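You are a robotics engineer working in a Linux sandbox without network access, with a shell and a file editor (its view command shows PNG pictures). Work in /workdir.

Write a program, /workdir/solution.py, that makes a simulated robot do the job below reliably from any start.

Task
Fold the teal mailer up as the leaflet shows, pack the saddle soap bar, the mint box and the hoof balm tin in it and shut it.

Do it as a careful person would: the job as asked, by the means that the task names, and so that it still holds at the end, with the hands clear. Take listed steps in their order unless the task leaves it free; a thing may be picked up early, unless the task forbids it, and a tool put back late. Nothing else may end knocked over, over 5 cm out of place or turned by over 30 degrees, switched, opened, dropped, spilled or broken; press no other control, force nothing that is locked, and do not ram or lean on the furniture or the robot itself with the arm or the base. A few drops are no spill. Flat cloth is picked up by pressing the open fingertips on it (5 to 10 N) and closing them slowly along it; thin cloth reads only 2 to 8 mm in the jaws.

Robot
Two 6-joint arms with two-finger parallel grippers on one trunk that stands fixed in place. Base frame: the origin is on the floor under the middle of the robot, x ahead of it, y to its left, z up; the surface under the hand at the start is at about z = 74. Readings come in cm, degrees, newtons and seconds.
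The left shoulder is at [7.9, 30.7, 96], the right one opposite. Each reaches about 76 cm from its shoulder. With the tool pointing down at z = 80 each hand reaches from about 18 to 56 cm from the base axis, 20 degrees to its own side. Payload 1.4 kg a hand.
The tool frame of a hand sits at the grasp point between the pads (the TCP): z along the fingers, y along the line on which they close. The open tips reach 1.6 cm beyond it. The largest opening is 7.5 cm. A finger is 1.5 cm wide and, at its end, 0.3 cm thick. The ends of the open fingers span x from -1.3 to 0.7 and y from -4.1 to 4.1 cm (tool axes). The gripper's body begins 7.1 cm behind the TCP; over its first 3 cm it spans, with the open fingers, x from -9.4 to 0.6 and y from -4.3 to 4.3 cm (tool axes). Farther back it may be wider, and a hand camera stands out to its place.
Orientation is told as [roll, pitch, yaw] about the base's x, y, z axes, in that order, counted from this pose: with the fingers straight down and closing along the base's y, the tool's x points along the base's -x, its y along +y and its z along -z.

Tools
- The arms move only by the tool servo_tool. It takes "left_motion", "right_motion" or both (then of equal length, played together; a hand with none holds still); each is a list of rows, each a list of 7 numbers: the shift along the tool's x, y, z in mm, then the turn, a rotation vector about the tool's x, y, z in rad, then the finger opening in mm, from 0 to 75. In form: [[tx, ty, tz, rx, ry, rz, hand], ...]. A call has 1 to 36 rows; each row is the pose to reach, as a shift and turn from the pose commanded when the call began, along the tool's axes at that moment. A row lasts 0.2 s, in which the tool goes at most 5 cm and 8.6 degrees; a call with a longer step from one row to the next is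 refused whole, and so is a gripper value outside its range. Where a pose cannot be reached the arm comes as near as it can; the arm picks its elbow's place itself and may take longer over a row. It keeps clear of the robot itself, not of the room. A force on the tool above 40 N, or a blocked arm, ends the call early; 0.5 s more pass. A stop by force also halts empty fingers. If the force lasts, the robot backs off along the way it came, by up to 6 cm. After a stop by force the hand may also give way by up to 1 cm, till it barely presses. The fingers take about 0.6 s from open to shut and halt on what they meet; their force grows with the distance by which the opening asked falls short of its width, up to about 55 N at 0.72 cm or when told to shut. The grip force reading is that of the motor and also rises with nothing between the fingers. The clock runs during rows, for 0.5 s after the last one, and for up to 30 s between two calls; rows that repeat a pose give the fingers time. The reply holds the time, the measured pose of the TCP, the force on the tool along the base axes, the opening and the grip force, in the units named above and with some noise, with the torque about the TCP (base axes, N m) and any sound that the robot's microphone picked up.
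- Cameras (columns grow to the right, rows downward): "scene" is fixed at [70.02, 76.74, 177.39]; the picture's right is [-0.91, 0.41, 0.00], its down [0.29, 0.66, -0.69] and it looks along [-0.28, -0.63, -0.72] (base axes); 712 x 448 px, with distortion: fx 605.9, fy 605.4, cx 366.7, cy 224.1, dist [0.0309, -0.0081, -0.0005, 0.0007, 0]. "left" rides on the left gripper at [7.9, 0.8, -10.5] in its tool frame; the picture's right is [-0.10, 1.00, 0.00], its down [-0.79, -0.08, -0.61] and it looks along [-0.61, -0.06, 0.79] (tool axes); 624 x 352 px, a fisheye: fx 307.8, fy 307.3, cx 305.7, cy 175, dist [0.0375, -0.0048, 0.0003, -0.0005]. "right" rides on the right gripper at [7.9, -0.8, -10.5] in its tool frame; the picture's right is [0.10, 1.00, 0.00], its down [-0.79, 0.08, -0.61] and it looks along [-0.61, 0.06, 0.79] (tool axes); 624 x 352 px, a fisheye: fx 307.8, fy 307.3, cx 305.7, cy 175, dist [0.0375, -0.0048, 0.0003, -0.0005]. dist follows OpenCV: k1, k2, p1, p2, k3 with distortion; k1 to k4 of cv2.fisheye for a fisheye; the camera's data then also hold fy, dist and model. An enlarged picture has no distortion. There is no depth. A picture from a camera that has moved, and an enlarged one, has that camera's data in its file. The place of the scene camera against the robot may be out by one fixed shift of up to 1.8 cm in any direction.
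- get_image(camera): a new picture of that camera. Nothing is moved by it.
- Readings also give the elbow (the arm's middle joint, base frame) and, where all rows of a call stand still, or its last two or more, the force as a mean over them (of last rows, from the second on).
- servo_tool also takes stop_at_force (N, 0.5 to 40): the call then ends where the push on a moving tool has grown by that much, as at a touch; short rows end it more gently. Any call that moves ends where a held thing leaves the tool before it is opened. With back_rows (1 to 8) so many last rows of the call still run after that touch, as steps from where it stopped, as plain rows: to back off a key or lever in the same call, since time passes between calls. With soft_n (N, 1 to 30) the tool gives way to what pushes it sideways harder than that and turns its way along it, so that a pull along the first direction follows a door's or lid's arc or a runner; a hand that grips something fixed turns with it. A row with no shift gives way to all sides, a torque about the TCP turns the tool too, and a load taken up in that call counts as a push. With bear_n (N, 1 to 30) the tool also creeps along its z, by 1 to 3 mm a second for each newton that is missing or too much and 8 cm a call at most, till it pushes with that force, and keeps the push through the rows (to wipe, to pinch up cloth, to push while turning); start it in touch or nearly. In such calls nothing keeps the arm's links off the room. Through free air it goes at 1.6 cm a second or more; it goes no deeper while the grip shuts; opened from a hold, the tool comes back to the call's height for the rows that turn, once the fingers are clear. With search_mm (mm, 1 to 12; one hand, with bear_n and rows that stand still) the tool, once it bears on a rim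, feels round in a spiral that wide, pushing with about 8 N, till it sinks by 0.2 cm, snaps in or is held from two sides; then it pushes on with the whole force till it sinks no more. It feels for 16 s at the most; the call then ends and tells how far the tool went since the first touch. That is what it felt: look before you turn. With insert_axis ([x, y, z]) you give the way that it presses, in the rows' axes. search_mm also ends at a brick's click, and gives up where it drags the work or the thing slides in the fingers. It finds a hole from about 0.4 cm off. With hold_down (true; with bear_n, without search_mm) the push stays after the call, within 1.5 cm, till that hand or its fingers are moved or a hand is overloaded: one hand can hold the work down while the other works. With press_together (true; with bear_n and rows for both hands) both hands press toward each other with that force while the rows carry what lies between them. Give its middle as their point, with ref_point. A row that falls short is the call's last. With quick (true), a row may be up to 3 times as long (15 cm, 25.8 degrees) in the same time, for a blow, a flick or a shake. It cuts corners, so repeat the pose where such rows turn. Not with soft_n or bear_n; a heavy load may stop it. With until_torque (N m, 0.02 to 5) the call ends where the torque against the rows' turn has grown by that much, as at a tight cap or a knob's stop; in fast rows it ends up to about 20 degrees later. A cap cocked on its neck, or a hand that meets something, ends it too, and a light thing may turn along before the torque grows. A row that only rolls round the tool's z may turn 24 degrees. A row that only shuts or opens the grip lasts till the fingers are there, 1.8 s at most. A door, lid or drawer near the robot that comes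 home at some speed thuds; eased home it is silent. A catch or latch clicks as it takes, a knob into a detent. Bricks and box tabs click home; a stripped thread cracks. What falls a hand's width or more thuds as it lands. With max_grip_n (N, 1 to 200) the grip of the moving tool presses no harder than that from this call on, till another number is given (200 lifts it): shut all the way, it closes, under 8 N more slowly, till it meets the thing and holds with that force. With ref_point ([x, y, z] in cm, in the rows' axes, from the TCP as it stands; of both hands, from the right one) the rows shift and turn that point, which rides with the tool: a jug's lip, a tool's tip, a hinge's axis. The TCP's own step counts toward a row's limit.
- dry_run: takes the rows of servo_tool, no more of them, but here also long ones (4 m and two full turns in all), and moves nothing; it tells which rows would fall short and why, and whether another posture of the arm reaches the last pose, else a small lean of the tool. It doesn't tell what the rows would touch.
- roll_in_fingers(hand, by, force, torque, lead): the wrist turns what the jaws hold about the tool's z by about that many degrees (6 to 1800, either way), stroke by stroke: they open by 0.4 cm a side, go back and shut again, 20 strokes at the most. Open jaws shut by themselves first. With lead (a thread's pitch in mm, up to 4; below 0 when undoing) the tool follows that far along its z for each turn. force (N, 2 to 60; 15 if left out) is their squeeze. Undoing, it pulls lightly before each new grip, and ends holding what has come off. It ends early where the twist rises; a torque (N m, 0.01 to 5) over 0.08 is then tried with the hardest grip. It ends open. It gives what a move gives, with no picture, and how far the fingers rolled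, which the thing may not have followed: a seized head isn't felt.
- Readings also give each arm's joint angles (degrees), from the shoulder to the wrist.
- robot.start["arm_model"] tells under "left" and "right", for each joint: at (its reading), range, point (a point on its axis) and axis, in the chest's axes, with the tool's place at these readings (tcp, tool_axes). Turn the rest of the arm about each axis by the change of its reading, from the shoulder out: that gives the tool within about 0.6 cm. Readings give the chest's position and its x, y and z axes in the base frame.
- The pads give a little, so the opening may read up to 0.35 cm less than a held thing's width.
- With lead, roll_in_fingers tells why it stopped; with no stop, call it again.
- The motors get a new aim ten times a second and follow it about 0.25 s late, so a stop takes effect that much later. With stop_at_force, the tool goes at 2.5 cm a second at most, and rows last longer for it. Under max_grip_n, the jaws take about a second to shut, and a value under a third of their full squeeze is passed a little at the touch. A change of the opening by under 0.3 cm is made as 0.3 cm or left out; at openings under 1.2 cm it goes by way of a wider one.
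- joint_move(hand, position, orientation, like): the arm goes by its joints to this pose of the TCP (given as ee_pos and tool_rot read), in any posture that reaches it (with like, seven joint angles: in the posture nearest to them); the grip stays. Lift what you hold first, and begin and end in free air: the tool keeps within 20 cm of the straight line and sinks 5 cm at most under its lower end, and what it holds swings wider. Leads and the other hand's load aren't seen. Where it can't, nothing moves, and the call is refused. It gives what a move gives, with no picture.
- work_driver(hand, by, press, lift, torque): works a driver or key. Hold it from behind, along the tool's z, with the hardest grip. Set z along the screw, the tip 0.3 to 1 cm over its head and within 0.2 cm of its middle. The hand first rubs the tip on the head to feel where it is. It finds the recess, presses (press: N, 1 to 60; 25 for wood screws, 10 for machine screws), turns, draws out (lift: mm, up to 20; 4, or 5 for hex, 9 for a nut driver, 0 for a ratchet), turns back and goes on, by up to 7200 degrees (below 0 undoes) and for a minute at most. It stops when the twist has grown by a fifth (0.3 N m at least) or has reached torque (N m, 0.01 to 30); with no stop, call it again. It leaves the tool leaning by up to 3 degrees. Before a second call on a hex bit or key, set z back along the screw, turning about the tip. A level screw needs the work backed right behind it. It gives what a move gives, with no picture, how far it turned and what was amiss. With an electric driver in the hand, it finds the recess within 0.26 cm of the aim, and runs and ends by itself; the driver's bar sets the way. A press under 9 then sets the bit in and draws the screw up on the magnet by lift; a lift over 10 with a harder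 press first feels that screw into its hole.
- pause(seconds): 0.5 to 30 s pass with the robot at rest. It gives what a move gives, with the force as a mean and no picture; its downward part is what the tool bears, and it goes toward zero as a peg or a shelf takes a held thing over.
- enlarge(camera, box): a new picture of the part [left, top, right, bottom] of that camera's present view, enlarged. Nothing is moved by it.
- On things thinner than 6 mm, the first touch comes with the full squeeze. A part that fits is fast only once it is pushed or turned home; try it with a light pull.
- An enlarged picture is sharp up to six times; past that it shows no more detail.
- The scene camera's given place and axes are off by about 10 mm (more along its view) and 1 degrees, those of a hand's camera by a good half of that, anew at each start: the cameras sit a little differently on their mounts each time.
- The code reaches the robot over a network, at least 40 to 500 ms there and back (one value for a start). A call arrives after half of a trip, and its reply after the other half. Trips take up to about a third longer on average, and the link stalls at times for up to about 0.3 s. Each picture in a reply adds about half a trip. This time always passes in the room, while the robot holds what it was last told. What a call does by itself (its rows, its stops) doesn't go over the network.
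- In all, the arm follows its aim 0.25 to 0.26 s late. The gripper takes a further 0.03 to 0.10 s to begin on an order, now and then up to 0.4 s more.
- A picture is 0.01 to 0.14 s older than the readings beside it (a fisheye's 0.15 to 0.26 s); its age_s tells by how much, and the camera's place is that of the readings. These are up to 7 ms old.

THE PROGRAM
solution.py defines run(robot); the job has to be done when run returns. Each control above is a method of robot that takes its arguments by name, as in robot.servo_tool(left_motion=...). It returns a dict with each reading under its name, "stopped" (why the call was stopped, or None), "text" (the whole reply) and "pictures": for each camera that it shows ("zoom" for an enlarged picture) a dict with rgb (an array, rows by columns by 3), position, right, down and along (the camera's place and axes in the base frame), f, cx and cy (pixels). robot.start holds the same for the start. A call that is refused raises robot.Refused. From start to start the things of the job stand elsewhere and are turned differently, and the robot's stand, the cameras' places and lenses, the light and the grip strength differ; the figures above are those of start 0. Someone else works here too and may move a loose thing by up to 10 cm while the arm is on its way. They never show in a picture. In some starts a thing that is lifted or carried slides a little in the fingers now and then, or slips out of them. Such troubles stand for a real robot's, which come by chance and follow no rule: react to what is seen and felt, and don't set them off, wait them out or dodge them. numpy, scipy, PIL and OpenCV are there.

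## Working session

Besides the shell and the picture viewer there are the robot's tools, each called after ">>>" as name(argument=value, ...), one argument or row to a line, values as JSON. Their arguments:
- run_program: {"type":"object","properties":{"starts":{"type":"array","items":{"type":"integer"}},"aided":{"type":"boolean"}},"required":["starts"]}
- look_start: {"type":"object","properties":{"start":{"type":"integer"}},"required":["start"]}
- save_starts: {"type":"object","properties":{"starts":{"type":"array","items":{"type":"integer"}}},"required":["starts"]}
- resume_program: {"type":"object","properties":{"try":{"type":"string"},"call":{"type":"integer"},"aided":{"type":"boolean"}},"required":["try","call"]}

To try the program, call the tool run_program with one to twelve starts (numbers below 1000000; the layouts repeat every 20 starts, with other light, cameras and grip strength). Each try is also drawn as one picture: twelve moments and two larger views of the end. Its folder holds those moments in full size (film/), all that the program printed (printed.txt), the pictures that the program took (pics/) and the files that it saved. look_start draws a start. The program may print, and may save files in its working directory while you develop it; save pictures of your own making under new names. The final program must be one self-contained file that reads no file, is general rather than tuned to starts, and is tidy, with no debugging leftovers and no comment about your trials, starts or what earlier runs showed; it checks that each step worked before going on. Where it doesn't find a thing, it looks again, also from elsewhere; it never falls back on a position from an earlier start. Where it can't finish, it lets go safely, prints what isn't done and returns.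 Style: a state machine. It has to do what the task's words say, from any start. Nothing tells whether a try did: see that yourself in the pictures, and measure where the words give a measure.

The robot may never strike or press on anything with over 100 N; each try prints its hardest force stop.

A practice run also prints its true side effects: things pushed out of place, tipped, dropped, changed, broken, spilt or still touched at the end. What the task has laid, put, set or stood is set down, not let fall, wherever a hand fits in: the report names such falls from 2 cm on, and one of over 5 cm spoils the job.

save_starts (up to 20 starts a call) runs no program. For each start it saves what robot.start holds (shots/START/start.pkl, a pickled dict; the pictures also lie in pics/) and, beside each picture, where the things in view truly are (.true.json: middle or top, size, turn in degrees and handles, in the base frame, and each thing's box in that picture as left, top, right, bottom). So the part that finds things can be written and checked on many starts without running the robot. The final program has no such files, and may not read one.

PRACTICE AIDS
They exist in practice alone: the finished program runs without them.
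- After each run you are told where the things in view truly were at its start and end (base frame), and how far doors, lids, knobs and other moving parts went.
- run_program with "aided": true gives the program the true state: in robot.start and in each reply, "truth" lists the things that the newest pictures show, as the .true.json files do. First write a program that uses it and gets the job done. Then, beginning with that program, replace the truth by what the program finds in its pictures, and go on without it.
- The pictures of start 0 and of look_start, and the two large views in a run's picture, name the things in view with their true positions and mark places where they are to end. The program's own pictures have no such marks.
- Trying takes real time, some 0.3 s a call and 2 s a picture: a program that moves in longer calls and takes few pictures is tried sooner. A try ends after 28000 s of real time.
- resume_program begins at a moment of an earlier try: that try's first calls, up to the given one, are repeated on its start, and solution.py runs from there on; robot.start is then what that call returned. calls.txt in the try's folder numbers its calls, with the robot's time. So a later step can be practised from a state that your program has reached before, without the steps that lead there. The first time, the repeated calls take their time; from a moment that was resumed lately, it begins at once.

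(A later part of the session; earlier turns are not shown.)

```bash
cd /workdir; cat src/b_model.py
```

```text
# ---------------------------------------------------------------- the mailer

CARD = 0.27
HALF_WIDTH, HALF_DEPTH, HEIGHT = 9.33, 5.15, 6.3
EAR_HINGE, EAR_END = 8.99, 13.58
WING_HINGE, WING_END = 8.21, 13.5
FRONT_END, LID_HINGE, TUCK_HINGE, TUCK_END = 11.39, 11.44, 21.48, 27.12
TOP_HINGE, INNER_HINGE, INNER_END = 15.63, 16.3, 22.23
LID_LENGTH = TUCK_HINGE - LID_HINGE

Panel = namedtuple('Panel', 'parent pivot axis outline')


def mailer_panels():
    """The blank's panels, parents first, with their outlines as they lie flat."""
    panels = {}

    def add(name, parent, pivot, axis, outline):
        panels[name] = Panel(parent, vec(*pivot, CARD / 2), vec(*axis, 0), np.array(outline, float))

    def both(half):
        return half + [(-x, y) for x, y in half[::-1]]

    add('base', None, (0, 0), (1, 0), both([(HALF_WIDTH, -HALF_DEPTH), (HALF_WIDTH, HALF_DEPTH)]))
    add('front', 'base', (0, -HALF_DEPTH), (-1, 0),
        both([(0.3, -10.34), (0.8, -10.6), (1.12, -FRONT_END), (EAR_HINGE, -FRONT_END), (EAR_HINGE, -HALF_DEPTH)]))
    add('back', 'base', (0, HALF_DEPTH), (1, 0), both([(EAR_HINGE, HALF_DEPTH), (EAR_HINGE, LID_HINGE)]))
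    add('lid', 'back', (0, LID_HINGE), (1, 0), both([(WING_HINGE, LID_HINGE), (WING_HINGE, TUCK_HINGE)]))
    add('tuck', 'lid', (0, TUCK_HINGE), (1, 0),
        both([(7.68, TUCK_HINGE), (7.68, 24.9), (7.52, 25.75), (7.0, 26.52), (6.28, 26.98), (5.5, TUCK_END)]))
    ear = [(EAR_HINGE, 5.5), (13.2, 5.5), (EAR_END, 5.88), (EAR_END, 9.62), (11.15, 11.04), (EAR_HINGE, 11.18)]
    flaps = [
        ('front ear', 'front', EAR_HINGE, [(x, -y) for x, y in ear[::-1]]),
        ('back ear', 'back', EAR_HINGE, ear),
        ('wing', 'lid', WING_HINGE, [(WING_HINGE, 11.78), (9.43, 12.02), (10.68, 12.72), (11.78, 13.7),
                                     (12.8, 14.95), (WING_END, 16), (WING_END, 18.8), (WING_HINGE, 20.78)]),
        ('outer', 'base', HALF_WIDTH, [(HALF_WIDTH, -HALF_DEPTH), (9.8, -5.28), (TOP_HINGE, -5.28),
                                       (TOP_HINGE, 5.28), (9.8, 5.28), (HALF_WIDTH, HALF_DEPTH)]),
        ('top', '{} outer', TOP_HINGE, [(TOP_HINGE, -4.86), (INNER_HINGE, -4.83),
                                        (INNER_HINGE, 4.83), (TOP_HINGE, 4.86)]),
        ('inner', '{} top', INNER_HINGE, [(INNER_HINGE, -4.83), (INNER_END, -4.5),
                                          (INNER_END, 4.5), (INNER_HINGE, 4.83)])]
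    for hand, side in SIDE.items():
        for name, parent, hinge, outline in flaps:
            add(f'{hand} {name}', parent.format(hand), (side * hinge, 0), (0, -side),
                [(side * x, y) for x, y in outline[::side]])
    return panels


PANELS = mailer_panels()
NAMES = list(PANELS)
PLACE, CREASES = ['x', 'y', 'yaw'], NAMES[1:]
CHART_SCALE, CHART_HALF = 40, 30


def panel_chart():
    """A raster of the flat blank that holds each panel's number, and -1 beside the card."""
    chart = np.full((2 * CHART_HALF * CHART_SCALE,) * 2, -1, np.int16)
    for number, panel in reversed(list(enumerate(PANELS.values()))):
        cv2.fillPoly(chart, [np.round((panel.outline + CHART_HALF) * CHART_SCALE).astype(np.int32)], number)
    return chart


CHART = panel_chart()


def panel_at(points):
    cell = np.clip((points[..., :2] + CHART_HALF) * CHART_SCALE + 0.5, 0, len(CHART) - 1).astype(int)
    return CHART[cell[..., 1], cell[..., 0]]


def rim_samples(step=0.45):
    """Points on both faces along all panels' rims: panel number, place on the flat blank, direction."""
    rows = []
    for number, panel in enumerate(PANELS.values()):
        for a, b in zip(panel.outline, np.roll(panel.outline, -1, 0)):
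            count = int(np.linalg.norm(b - a) / step)
            rows += [(number, *(a + (b - a) * (i + 0.5) / count), z, *unit(b - a), 0)
                     for i in range(count) for z in (0, CARD)]
    rows = np.array(rows)
    rows = rows[(np.abs(rows[:, 1]) < INNER_END - 0.1) | (np.abs(rows[:, 2]) > 1.3)]      # the tabs are white
    return rows[:, 0].astype(int), rows[:, 1:4], rows[:, 4:]


RIM_PANEL, RIM_POINT, RIM_DIRECTION = rim_samples()


class Mailer:
    """The mailer's place on the table (x, y, yaw) and the angle of each crease."""

    def __init__(self, values):
        self.values = {**dict.fromkeys(CREASES, 0.0), **values}
        self.R, self.origin = rot(EZ, self['yaw']), vec(self['x'], self['y'], TABLE)
        frames = {'base': (self.R, self.origin)}
        for name, fold in zip(CREASES, rotvec([PANELS[name].axis * self[name] for name in CREASES])):
            (R, t), pivot = frames[PANELS[name].parent], PANELS[name].pivot
            frames[name] = R @ fold, t + R @ (pivot - fold @ pivot)
        self.turns, self.shifts = (np.array(part) for part in zip(*frames.values()))

    def __getitem__(self, key):
        return self.values[key]

    def but(self, changes):
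        return Mailer({**self.values, **changes})

    def toward(self, goal, part=1.0):
        """The mailer as it is folded, so far on its way to the goal's place."""
        return self.but({key: self[key] + part * wrap(goal[key] - self[key]) for key in PLACE})

    def near(self, other, distance, angle):
        return np.linalg.norm(self.origin - other.origin) < distance and abs(wrap(self['yaw'] - other['yaw'])) < angle

    def world(self, point):
        return self.origin + np.asarray(point, float) @ self.R.T

    def local(self, point):
        return (point - self.origin) @ self.R

    def place(self, numbers, points):
        """Where points of the flat blank, each on its panel, now are in the room."""
        return np.einsum('...ij,...j->...i', self.turns[numbers], points) + self.shifts[numbers]

    def cast(self, eye, rays, memory=None):
        """For each ray: the distance to the card, and whether it meets a teal face there and not a cut edge.
        memory keeps each panel's last result for the same rays."""
        memory = {} if memory is None else memory
        distance, teal = np.full(len(rays), np.inf), np.zeros(len(rays), bool)
        for number, (turn, shift) in enumerate(zip(self.turns, self.shifts)):
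            key = turn.tobytes() + shift.tobytes()
            if memory.get(number, [None])[0] != key:
                memory[number] = key, *meet_panel(number, (eye - shift) @ turn, rays @ turn)
            _, index, reach, face = memory[number]
            nearer = reach < distance[index]
            distance[index[nearer]], teal[index[nearer]] = reach[nearer], face[nearer]
        return distance, teal


def meet_panel(number, eye, rays):
    """The rays, in the flat blank's frame, that meet this panel: their numbers, distances, and which meet its face."""
    faces = (vec(0, CARD)[:, None] - eye[2]) / (rays[:, 2] + 1e-9)
    near, far = faces.min(0), faces.max(0)
    first, second = (panel_at(eye[:2] + rays[:, :2] * reach[:, None]) for reach in (near, far))
    index = np.flatnonzero(((first == number) | (second == number)) & (near > 0))
    return index, np.where(first == number, near, far)[index], first[index] >= 0


# ---------------------------------------------------------------- pictures

class View:
    """A hand camera's picture with the camera's pose and the joint readings that go with it."""

    def __init__(self, hand, picture, q, lead, pose):
        self.hand, self.q, self.lead = hand, q, lead
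        self.eye, self.axes = pose
        self.focal, self.centre = vec(picture['f'], picture['fy']), vec(picture['cx'], picture['cy'])
        self.lens = np.r_[np.asarray(picture['dist'])[::-1], 1]
        self.rgb = np.asarray(picture['rgb'])
        colour = self.rgb.astype(np.float32)
        red, green, blue = np.moveaxis(colour, -1, 0)
        bright = colour.mean(-1)
        self.teal = ((green + blue) / 2 - red) / (bright + 20)
        smooth = cv2.blur(colour, (3, 3))
        grey = (np.ptp(smooth, axis=-1) < 0.2 * bright + 8) & (smooth @ vec(-0.5, 1, -0.5) < 0.07 * bright + 4) & (bright < 130)
        robot = cv2.morphologyEx(grey.astype(np.uint8), cv2.MORPH_OPEN, np.ones((5, 5), np.uint8))
        self.hidden = cv2.dilate(robot, np.ones((7, 7), np.uint8)).astype(np.float32)
        self.warmth = (smooth[..., 0] - smooth[..., 2]) / (smooth.mean(-1) + 20)

    def project(self, points, pose=None):
        eye, axes = pose or (self.eye, self.axes)
        p = (points - eye) @ axes
        off = np.linalg.norm(p[..., :2], axis=-1, keepdims=True) + 1e-9
        angle = np.minimum(np.arctan2(off, p[..., 2:]), 1.6)
        return self.centre + self.focal * p[..., :2] / off * angle * np.polyval(self.lens, angle ** 2)

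    def rays(self, pixels):
        p = (pixels - self.centre) / self.focal
        off = angle = np.linalg.norm(p, axis=-1, keepdims=True) + 1e-9
        for _ in range(5):
            angle = off / np.polyval(self.lens, np.minimum(angle, 1.6) ** 2)
        return np.concatenate([p / off * np.sin(angle), np.cos(angle)], -1) @ self.axes.T


def sample(image, pixels, outside=np.nan):
    pixels = np.ascontiguousarray(pixels, np.float32)
    return cv2.remap(image, pixels, None, cv2.INTER_LINEAR, borderMode=cv2.BORDER_CONSTANT, borderValue=outside)


Edges = namedtuple('Edges', 'index target normal offset found')


def match_edges(view, mailer, reach, chosen=None):
    """Where the teal ends in the picture, within reach pixels of each rim point that should show it."""
    index = np.arange(len(RIM_PANEL)) if chosen is None else np.flatnonzero(chosen)
    points = mailer.place(RIM_PANEL[index], RIM_POINT[index])
    pixels = view.project(points)
    along = view.project(mailer.place(RIM_PANEL[index], RIM_POINT[index] + 0.1 * RIM_DIRECTION[index])) - pixels
    normal = unit(along)[:, ::-1] * [1, -1]
    sides = np.concatenate([pixels - 0.7 * normal, pixels + 0.7 * normal])
    distance, teal = (part.reshape(2, -1) for part in mailer.cast(view.eye, view.rays(sides)))
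    keep = (teal[0] != teal[1]) & (distance.min(0) > np.linalg.norm(points - view.eye, axis=1) - 0.6)
    keep &= (sample(view.hidden, pixels[None], 1)[0] < 0.5) & (np.linalg.norm(along, axis=1) > 0.2)
    index, pixels, normal = index[keep], pixels[keep], (normal * np.where(teal[:1].T, 1, -1))[keep]
    if not len(index):
        return Edges(index, pixels, normal, np.zeros(0), np.zeros(0, bool))
    steps = np.arange(-reach - 2.5, reach + 2.6, 0.5)
    profile = np.nan_to_num(sample(view.teal, pixels[:, None] + normal[:, None] * steps[:, None]))
    drop = profile[:, :-4] - profile[:, 4:]
    score = np.where(profile[:, :-10] > 0.2, drop[:, 3:-3], 0) * (1 - 0.3 * np.abs(steps[5:-5]) / reach)
    best, row = score.argmax(1), np.arange(len(index))
    before, peak, after = (drop[row, best + k] for k in (2, 3, 4))
    offset = steps[5:-5][best] + 0.25 * np.clip((before - after) / np.minimum(before - 2 * peak + after, -1e-6), -2, 2)
    return Edges(index, pixels + normal * offset[:, None], normal, offset, score[row, best] > 0.1)


def edge_errors(view, mailer, edges, pose=None):
    pixels = view.project(mailer.place(RIM_PANEL[edges.index], RIM_POINT[edges.index]), pose)
    return ((pixels - edges.target) * edges.normal).sum(1)[edges.found]


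def robust_step(errors, x, spread, scale):
    """Two reweighted Gauss-Newton steps on errors(x), with x held near 0 by its spread; also x's information."""
    for _ in range(2):
        error = errors(x)
        jacobian = np.stack([(errors(x + step) - error) / 0.01 for step in 0.01 * np.eye(len(x))], 1)
        weighted = jacobian.T / (1 + (error / scale) ** 2) / (4 * scale) ** 2
        information = weighted @ jacobian
        x = x - np.linalg.solve(information + np.diag(spread ** -2.0), weighted @ error + x / spread ** 2)
    return x, information


def nudged(pose, x):
    return pose[0] + x[:3], rotvec(x[3:]) @ pose[1]


def fit_camera(view, mailer):
    """Moves the view's camera till the mailer fits its picture; gives the count of edge points that agree."""
    start, x = (view.eye, view.axes), np.zeros(6)
    for reach in (36, 28, 20, 14, 9, 5, 3, 2):
        edges = match_edges(view, mailer, reach)
        x, view.information = robust_step(lambda y: edge_errors(view, mailer, edges, nudged(start, y)),
                                          x, vec(2, 2, 2, 5, 5, 5), max(reach / 4, 0.6))
        view.eye, view.axes = nudged(start, x)
    agree = (np.abs(edge_errors(view, mailer, edges)) < 1.2).sum()
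    return agree if agree > 0.7 * len(edges.index) else 0


MAP_STEP = 0.5
MAP_X, MAP_Y = np.arange(0, 90, MAP_STEP), np.arange(-75, 75, MAP_STEP)
MAP_POINTS = np.stack([*np.meshgrid(MAP_X, MAP_Y), np.full((len(MAP_Y), len(MAP_X)), TABLE)], -1)
POSE_NOISE = np.diag(vec(0.05, 0.05, 0.05, 0.12, 0.12, 0.12) ** 2)


def search_blank(views):
    """The flat blank's rough place, by sliding its shape over the pictures as laid on the table."""
    evidence = 0
    for view in views:
        pixels = view.project(MAP_POINTS)
        evidence = evidence + np.clip(5 * sample(view.teal, pixels, 0), -1, 1) * (sample(view.hidden, pixels, 1) < 0.5)
    evidence = np.pad(evidence.astype(np.float32), 60)
    grid = np.stack([*np.meshgrid(*[np.arange(-60, 61) * MAP_STEP] * 2), np.zeros((121, 121))], -1)
    results = []
    for yaw in range(-180, 180, 4):
        shape = (panel_at(grid @ rot(EZ, yaw)) >= 0).astype(np.float32)
        scores = cv2.matchTemplate(evidence, 2 * shape - cv2.dilate(shape, np.ones((13, 13))), cv2.TM_CCORR)
        _, score, _, (column, row) = cv2.minMaxLoc(scores)
        results.append((score / shape.sum(), MAP_X[column], MAP_Y[row], yaw))
    score, x, y, yaw = max(results)
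    return Mailer({'x': x, 'y': y, 'yaw': yaw}) if score > 0.3 else None


def calibrate(arms, sessions):
    """Fits both arms' errors to sessions of (blank, views whose cameras were fitted to that blank). Gives the
    blanks' true places and each view's misfit; the views' cameras are moved along with their blank."""
    seen = [(number, view, blank.local(view.eye), blank.R.T @ view.axes,
             np.linalg.cholesky(np.linalg.inv(np.linalg.inv(view.information + 1e-3 * np.eye(6)) + POSE_NOISE)).T)
            for number, (blank, views) in enumerate(sessions) for view in views]
    count = 2 * len(Arm.PRIOR)

    def misfits(x):
        for arm, errors in zip(arms.values(), x[:count].reshape(2, -1)):
            arm.errors = Arm.PRIOR + errors * Arm.SPREAD
        rows = []
        for number, view, eye, axes, weight in seen:
            *origin, yaw = x[count:].reshape(-1, 3)[number]
            R, arm = rot(EZ, yaw), arms[view.hand]
            view.eye, view.axes = vec(*origin, TABLE) + R @ eye, R @ axes
            eye, axes = arm.camera(view.q + arm.deviation(view.q, view.lead))
            rows.append(weight @ np.r_[eye - view.eye, logrot(axes @ view.axes.T)])
        return np.array(rows)

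    first = np.r_[np.ravel([(arm.errors - Arm.PRIOR) / Arm.SPREAD for arm in arms.values()]),
                  [blank[key] for blank, _ in sessions for key in PLACE]]
    x = least_squares(lambda y: np.r_[misfits(y).ravel(), y[:count]], first, method='lm', ftol=1e-4).x
    misfit = np.sqrt((misfits(x) ** 2).mean(1))
    return [blank.but(dict(zip(PLACE, place))) for (blank, _), place in zip(sessions, x[count:].reshape(-1, 3))], misfit


class Evidence:
    """Rays through a picture, each weighted by how well a teal face would explain its pixels."""

    def __init__(self, view, centre):
        typical = np.percentile(np.r_[view.teal[view.teal > 0.25], 0.5], 70)
        teal = np.clip(view.teal / typical, 0, 1)
        smooth, free = cv2.GaussianBlur(teal, (0, 0), 2.5), view.hidden < 0.5
        grid = np.zeros_like(free)
        grid[3::6, 3::6] = True
        rim = (np.abs(teal - smooth) > 0.12) & (smooth > 0.15) & (np.indices(teal.shape).sum(0) % 3 == 0)
        weight = 36 * grid * np.clip(4 * teal - 2.2, -1, 0.7) + 15 * rim * (teal - smooth)
        rows, columns = np.nonzero((grid | rim) & free)
        rays = view.rays(np.c_[columns, rows])
        near = np.linalg.norm(np.cross(centre - view.eye, rays), axis=1) < 27
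        self.eye, self.rays, self.weight, self.memory = view.eye, rays[near], weight[rows, columns][near], {}

    def score(self, mailer):
        return self.weight[mailer.cast(self.eye, self.rays, self.memory)[1]].sum()


def search_near(views, expected):
    """The rough place of a mailer that is folded as expected but has been moved."""
    evidence, shifts = [Evidence(view, expected.origin) for view in views], np.arange(-12, 13, 4)
    return max((expected.but({'x': expected['x'] + x, 'y': expected['y'] + y, 'yaw': expected['yaw'] + yaw})
                for x in shifts for y in shifts for yaw in range(-45, 46, 15)),
               key=lambda mailer: sum(part.score(mailer) for part in evidence))


RANGES = {'front': (0, 120), 'back': (0, 120), 'lid': (-70, 95), 'tuck': (-20, 120), 'ear': (-70, 130),
          'wing': (-40, 130), 'outer': (0, 92), 'top': (0, 100), 'inner': (0, 110)}
SIDE_STATES = [(0, 0, 0), (15, 0, 5), (45, 5, 10), (45, 20, 60), (60, 40, 80), (75, 60, 100), (90, 84, 96)]


def alternatives(mailer, name):
    """Other ways in which this crease, and those that go with it, may stand."""
    *hand, kind = name.split()
    angles = np.arange(*RANGES[kind], 5.0)
    changes = [{name: angle} for angle in angles]
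    if kind == 'back':
        changes += [{'back': angle, 'lid': mailer['lid'] + share * (mailer['back'] - angle)}
                    for angle in angles for share in (1, 1.5) if abs(mailer['back'] - angle) < 25]
    if kind == 'lid':
        changes += [{'lid': angle, 'tuck': 180 - angle} for angle in np.arange(60, 92, 2.5)]
    if kind == 'outer':
        changes += [dict(zip(side_creases(*hand), state)) for state in SIDE_STATES]
    return changes


def side_creases(hand):
    return [f'{hand} {part}' for part in ('outer', 'top', 'inner', 'front ear', 'back ear')]


def fit_edges(views, mailer, creases, reach):
    """Fits the mailer, and a little each camera, to the edges in the pictures; also gives the share that agree."""
    keys, edges = PLACE + creases, [match_edges(view, mailer, reach) for view in views]
    spread = np.r_[2, 2, 5, np.full(len(creases), 6), np.tile(vec(0.1, 0.1, 0.1, 0.25, 0.25, 0.25), len(views))]

    def moved(x):
        return mailer.but({key: mailer[key] + change for key, change in zip(keys, x)})

    def errors(x):
        shape, nudges = moved(x), x[len(keys):].reshape(-1, 6)
        return np.concatenate([edge_errors(view, shape, found, nudged((view.eye, view.axes), nudge))
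                               for view, found, nudge in zip(views, edges, nudges)])

    x = robust_step(errors, np.zeros(len(spread)), spread, max(reach / 5, 0.6))[0]
    return moved(x), (np.abs(errors(x)) < 1.5).sum() / max(sum(len(found.index) for found in edges), 150)


def own_edges(view, mailer, name):
    """A judge of how well one panel's rim meets those edges in the picture that no other panel explains."""
    own = RIM_PANEL == NAMES.index(name)
    others = match_edges(view, mailer, 3, ~own)
    taken = KDTree(others.target[others.found])

    def judge(other):
        edges = match_edges(view, other, 4, own)
        return (taken.query(edges.target[edges.found])[0] > 4).sum() - (~edges.found).sum()

    return judge


def estimate(views, expected, creases):
    """The mailer as the pictures show it, and the share of its edges that they bear out.
    The other creases, and those that can't be seen, stay as expected."""
    evidence = [Evidence(view, expected.world(vec(0, 4, 4))) for view in views]

    def best(mailer, changes, judges=()):
        def merit(other):
            surprise = np.minimum([abs(other[name] - expected[name]) for name in creases], 30).sum()
            sunk = np.maximum(TABLE - 0.4 - other.place(RIM_PANEL[::20], RIM_POINT[::20])[:, 2], 0).sum()
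            return (sum(part.score(other) for part in evidence) + 20 * sum(judge(other) for judge in judges)
                    - 5 * surprise - 100 * sunk)

        return max([mailer] + [mailer.but(change) for change in changes], key=merit)

    mailer = expected
    for sizes, reaches in (((4, 2, 1, 0.5), (10, 7, 5)), ((0.5,), (6, 5, 4, 3)), ((), (4, 3, 2))):
        for size in sizes:
            before = None
            while mailer is not before:
                before, mailer = mailer, best(mailer, [{key: mailer[key] + sign * size * (3 if key == 'yaw' else 1)}
                                                       for key in PLACE for sign in (-1, 1)])
        for name in creases:
            judges = [own_edges(view, mailer, name) for view in views if not sizes]
            mailer = best(mailer, alternatives(mailer, name), judges)
        for reach in reaches:
            mailer, agreement = fit_edges(views, mailer, creases, reach)
    return mailer, agreement


# ---------------------------------------------------------------- the table and the things on it

def on_map(layer, points):
    cells = np.round((points[..., :2] - MAP_POINTS[0, 0, :2]) / MAP_STEP).astype(int)
    return layer[np.clip(cells[..., 1], 0, len(MAP_Y) - 1), np.clip(cells[..., 0], 0, len(MAP_X) - 1)]


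def depth_inside(region):
    """Each map cell's distance from the region's rim, above 0 inside."""
    inside, outside = (cv2.distanceTransform(part.astype(np.uint8), cv2.DIST_L2, 5) for part in (region, ~region))
    return MAP_STEP * (inside - outside)


class Ground:
    """Maps of how far each place lies inside the table top, and before whatever stands behind the free top."""

    def __init__(self, views, blank):
        top = panel_at(blank.local(MAP_POINTS)) >= 0
        for view in views:
            wood = np.median([np.percentile(other.warmth[other.hidden < 0.5], 75) for other in views if other.hand == view.hand])
            top |= sample(view.warmth, view.project(MAP_POINTS), 0) > 0.58 * wood
        top = depth_inside(depth_inside(depth_inside(top) > 0.9) > -5.5) > 4.5
        parts = cv2.connectedComponents(top.astype(np.uint8))[1]
        top = parts == on_map(parts, blank.origin)
        behind = np.any([on_map(top, share * MAP_POINTS) for share in np.arange(0.5, 1, 0.05)], 0)
        wide = depth_inside(depth_inside(top | ~behind) > 6) > -6.4
        self.table, self.room = depth_inside(top), depth_inside(wide)


Item = namedtuple('Item', 'name length width height colour slot')
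Spot = namedtuple('Spot', 'centre heading fit')
ITEMS = [Item('saddle soap bar', 7.2, 4.4, 1.8, 'yellow', -4.0),
         Item('mint box', 7.6, 4.0, 1.7, 'red', 1.4),
         Item('hoof balm tin', 5.0, 5.0, 1.8, 'green', 5.0)]


def tint(view, item):
    """How much each pixel speaks for this thing (1) or against it (-1); card and fingers may hide it."""
    red, green, blue = np.moveaxis(np.log(cv2.GaussianBlur(view.rgb.astype(np.float32), (0, 0), 0.7) + 4), -1, 0)
    reddish, yellowish = red - green, green - blue
    card = (reddish < -0.36) & (yellowish < -0.35 * reddish)
    hue, warmth = np.degrees(np.arctan2(reddish, yellowish)), reddish + yellowish
    wood = (yellowish > 0.25) & (np.abs(hue - 30) < 9)
    wood_hue, wood_warmth = np.median(np.r_[hue[wood], 28]), np.median(np.r_[warmth[wood], 0.65])
    shown = {'yellow': (hue > -8) & (hue < wood_hue - 7) & (yellowish > 0.25),
             'red': (hue > wood_hue + 22) & (hue < 125) & (reddish > 0.2),
             'green': (warmth < wood_warmth - 0.4) & ~card & ((view.hidden < 0.5) | (green > 4.6))}[item.colour]
    shown = cv2.morphologyEx(shown.astype(np.uint8), cv2.MORPH_CLOSE, np.ones((5, 5), np.uint8))
    return np.select([shown > 0, view.hidden > 0.5, card], [1, 0, -0.2], -1).astype(np.float32)


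def beside_item(item, places, points):
    """How far points (level, n, 2) lie outside the thing, seen from above, for each of its places (x, y, heading)."""
    x, y = np.moveaxis(points[:, None] - places[:, None, :2], -1, 0)
    if item.length == item.width:
        return np.hypot(x[0], y[0]) - item.width / 2        # a tin's wall mirrors the table: only its top counts
    cos, sin = cosd(places[:, 2:]), sind(places[:, 2:])
    return np.maximum(np.abs(cos * x + sin * y) - item.length / 2, np.abs(cos * y - sin * x) - item.width / 2).min(0)


def fit_item(item, view, image, guess):
    """Fits the thing's outline to the pixels round guess, a point on its top."""
    distance = np.linalg.norm(guess - view.eye)
    offsets = np.linspace(-8, 8, 80) * view.focal[0] / distance
    pixels = view.project(guess) + np.stack(np.meshgrid(offsets, offsets), -1)
    rays, depths = view.rays(pixels.reshape(-1, 2)), guess[2] - view.eye[2] - np.linspace(0, item.height, 4)
    points = (view.eye + depths[:, None, None] * rays / np.minimum(rays[:, 2:], -0.05))[..., :2]
    near = np.linalg.norm(points[0] - guess[:2], axis=1) < 8
    points, votes = points[:, near], sample(image, pixels, 0).ravel()[near]

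    def best(places):
        return places[(np.clip(0.5 - beside_item(item, places, points) / 0.25, 0, 1) @ votes).argmax()]

    around = np.stack(np.meshgrid(*[vec(0, -1, 1)] * 3), -1).reshape(-1, 3)
    place = best(np.array([vec(*guess[:2], heading) + 1.2 * step for heading in range(0, 180, 15) for step in around[::3]]))
    for size in (0.8, 0.4, 0.4, 0.2, 0.2, 0.1, 0.1, 0.05):
        place = best(place + around * size * vec(1, 1, 15))
    beside = beside_item(item, place[None], points)[0]
    inside, ring = votes[beside < 0], votes[(beside > 0.6) & (beside < 2)]
    fit = inside.sum() / (len(inside) + 1) - 1.5 * (ring > 0.5).sum() / ((np.abs(ring) > 0.1).sum() + 1) - distance / 300
    return Spot(vec(*place[:2], guess[2] - item.height), place[2], fit)


def find_item(item, views, allowed, floor=0.0):
    """Where the thing lies, among the points that allowed() lets pass, by the view that shows it best; or None."""
    top, spots = MAP_POINTS + (floor + item.height) * EZ, []
    for view in views:
        image = tint(view, item)
        disc = cv2.blur((sample(image, view.project(top), 0) > 0.5).astype(np.float32), (7, 7))
        promise = (disc - 2 * cv2.blur(disc, (25, 25))) * allowed(top)
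        for _ in range(3):
            if promise.max() > 0.1:
                guess = top.reshape(-1, 3)[promise.argmax()]
                spots.append(fit_item(item, view, image, guess))
                promise[np.linalg.norm(top - guess, axis=-1) < 6] = 0
    return max((spot for spot in spots if spot.fit > 0.25 and allowed(spot.centre)), key=lambda spot: spot.fit, default=None)
```

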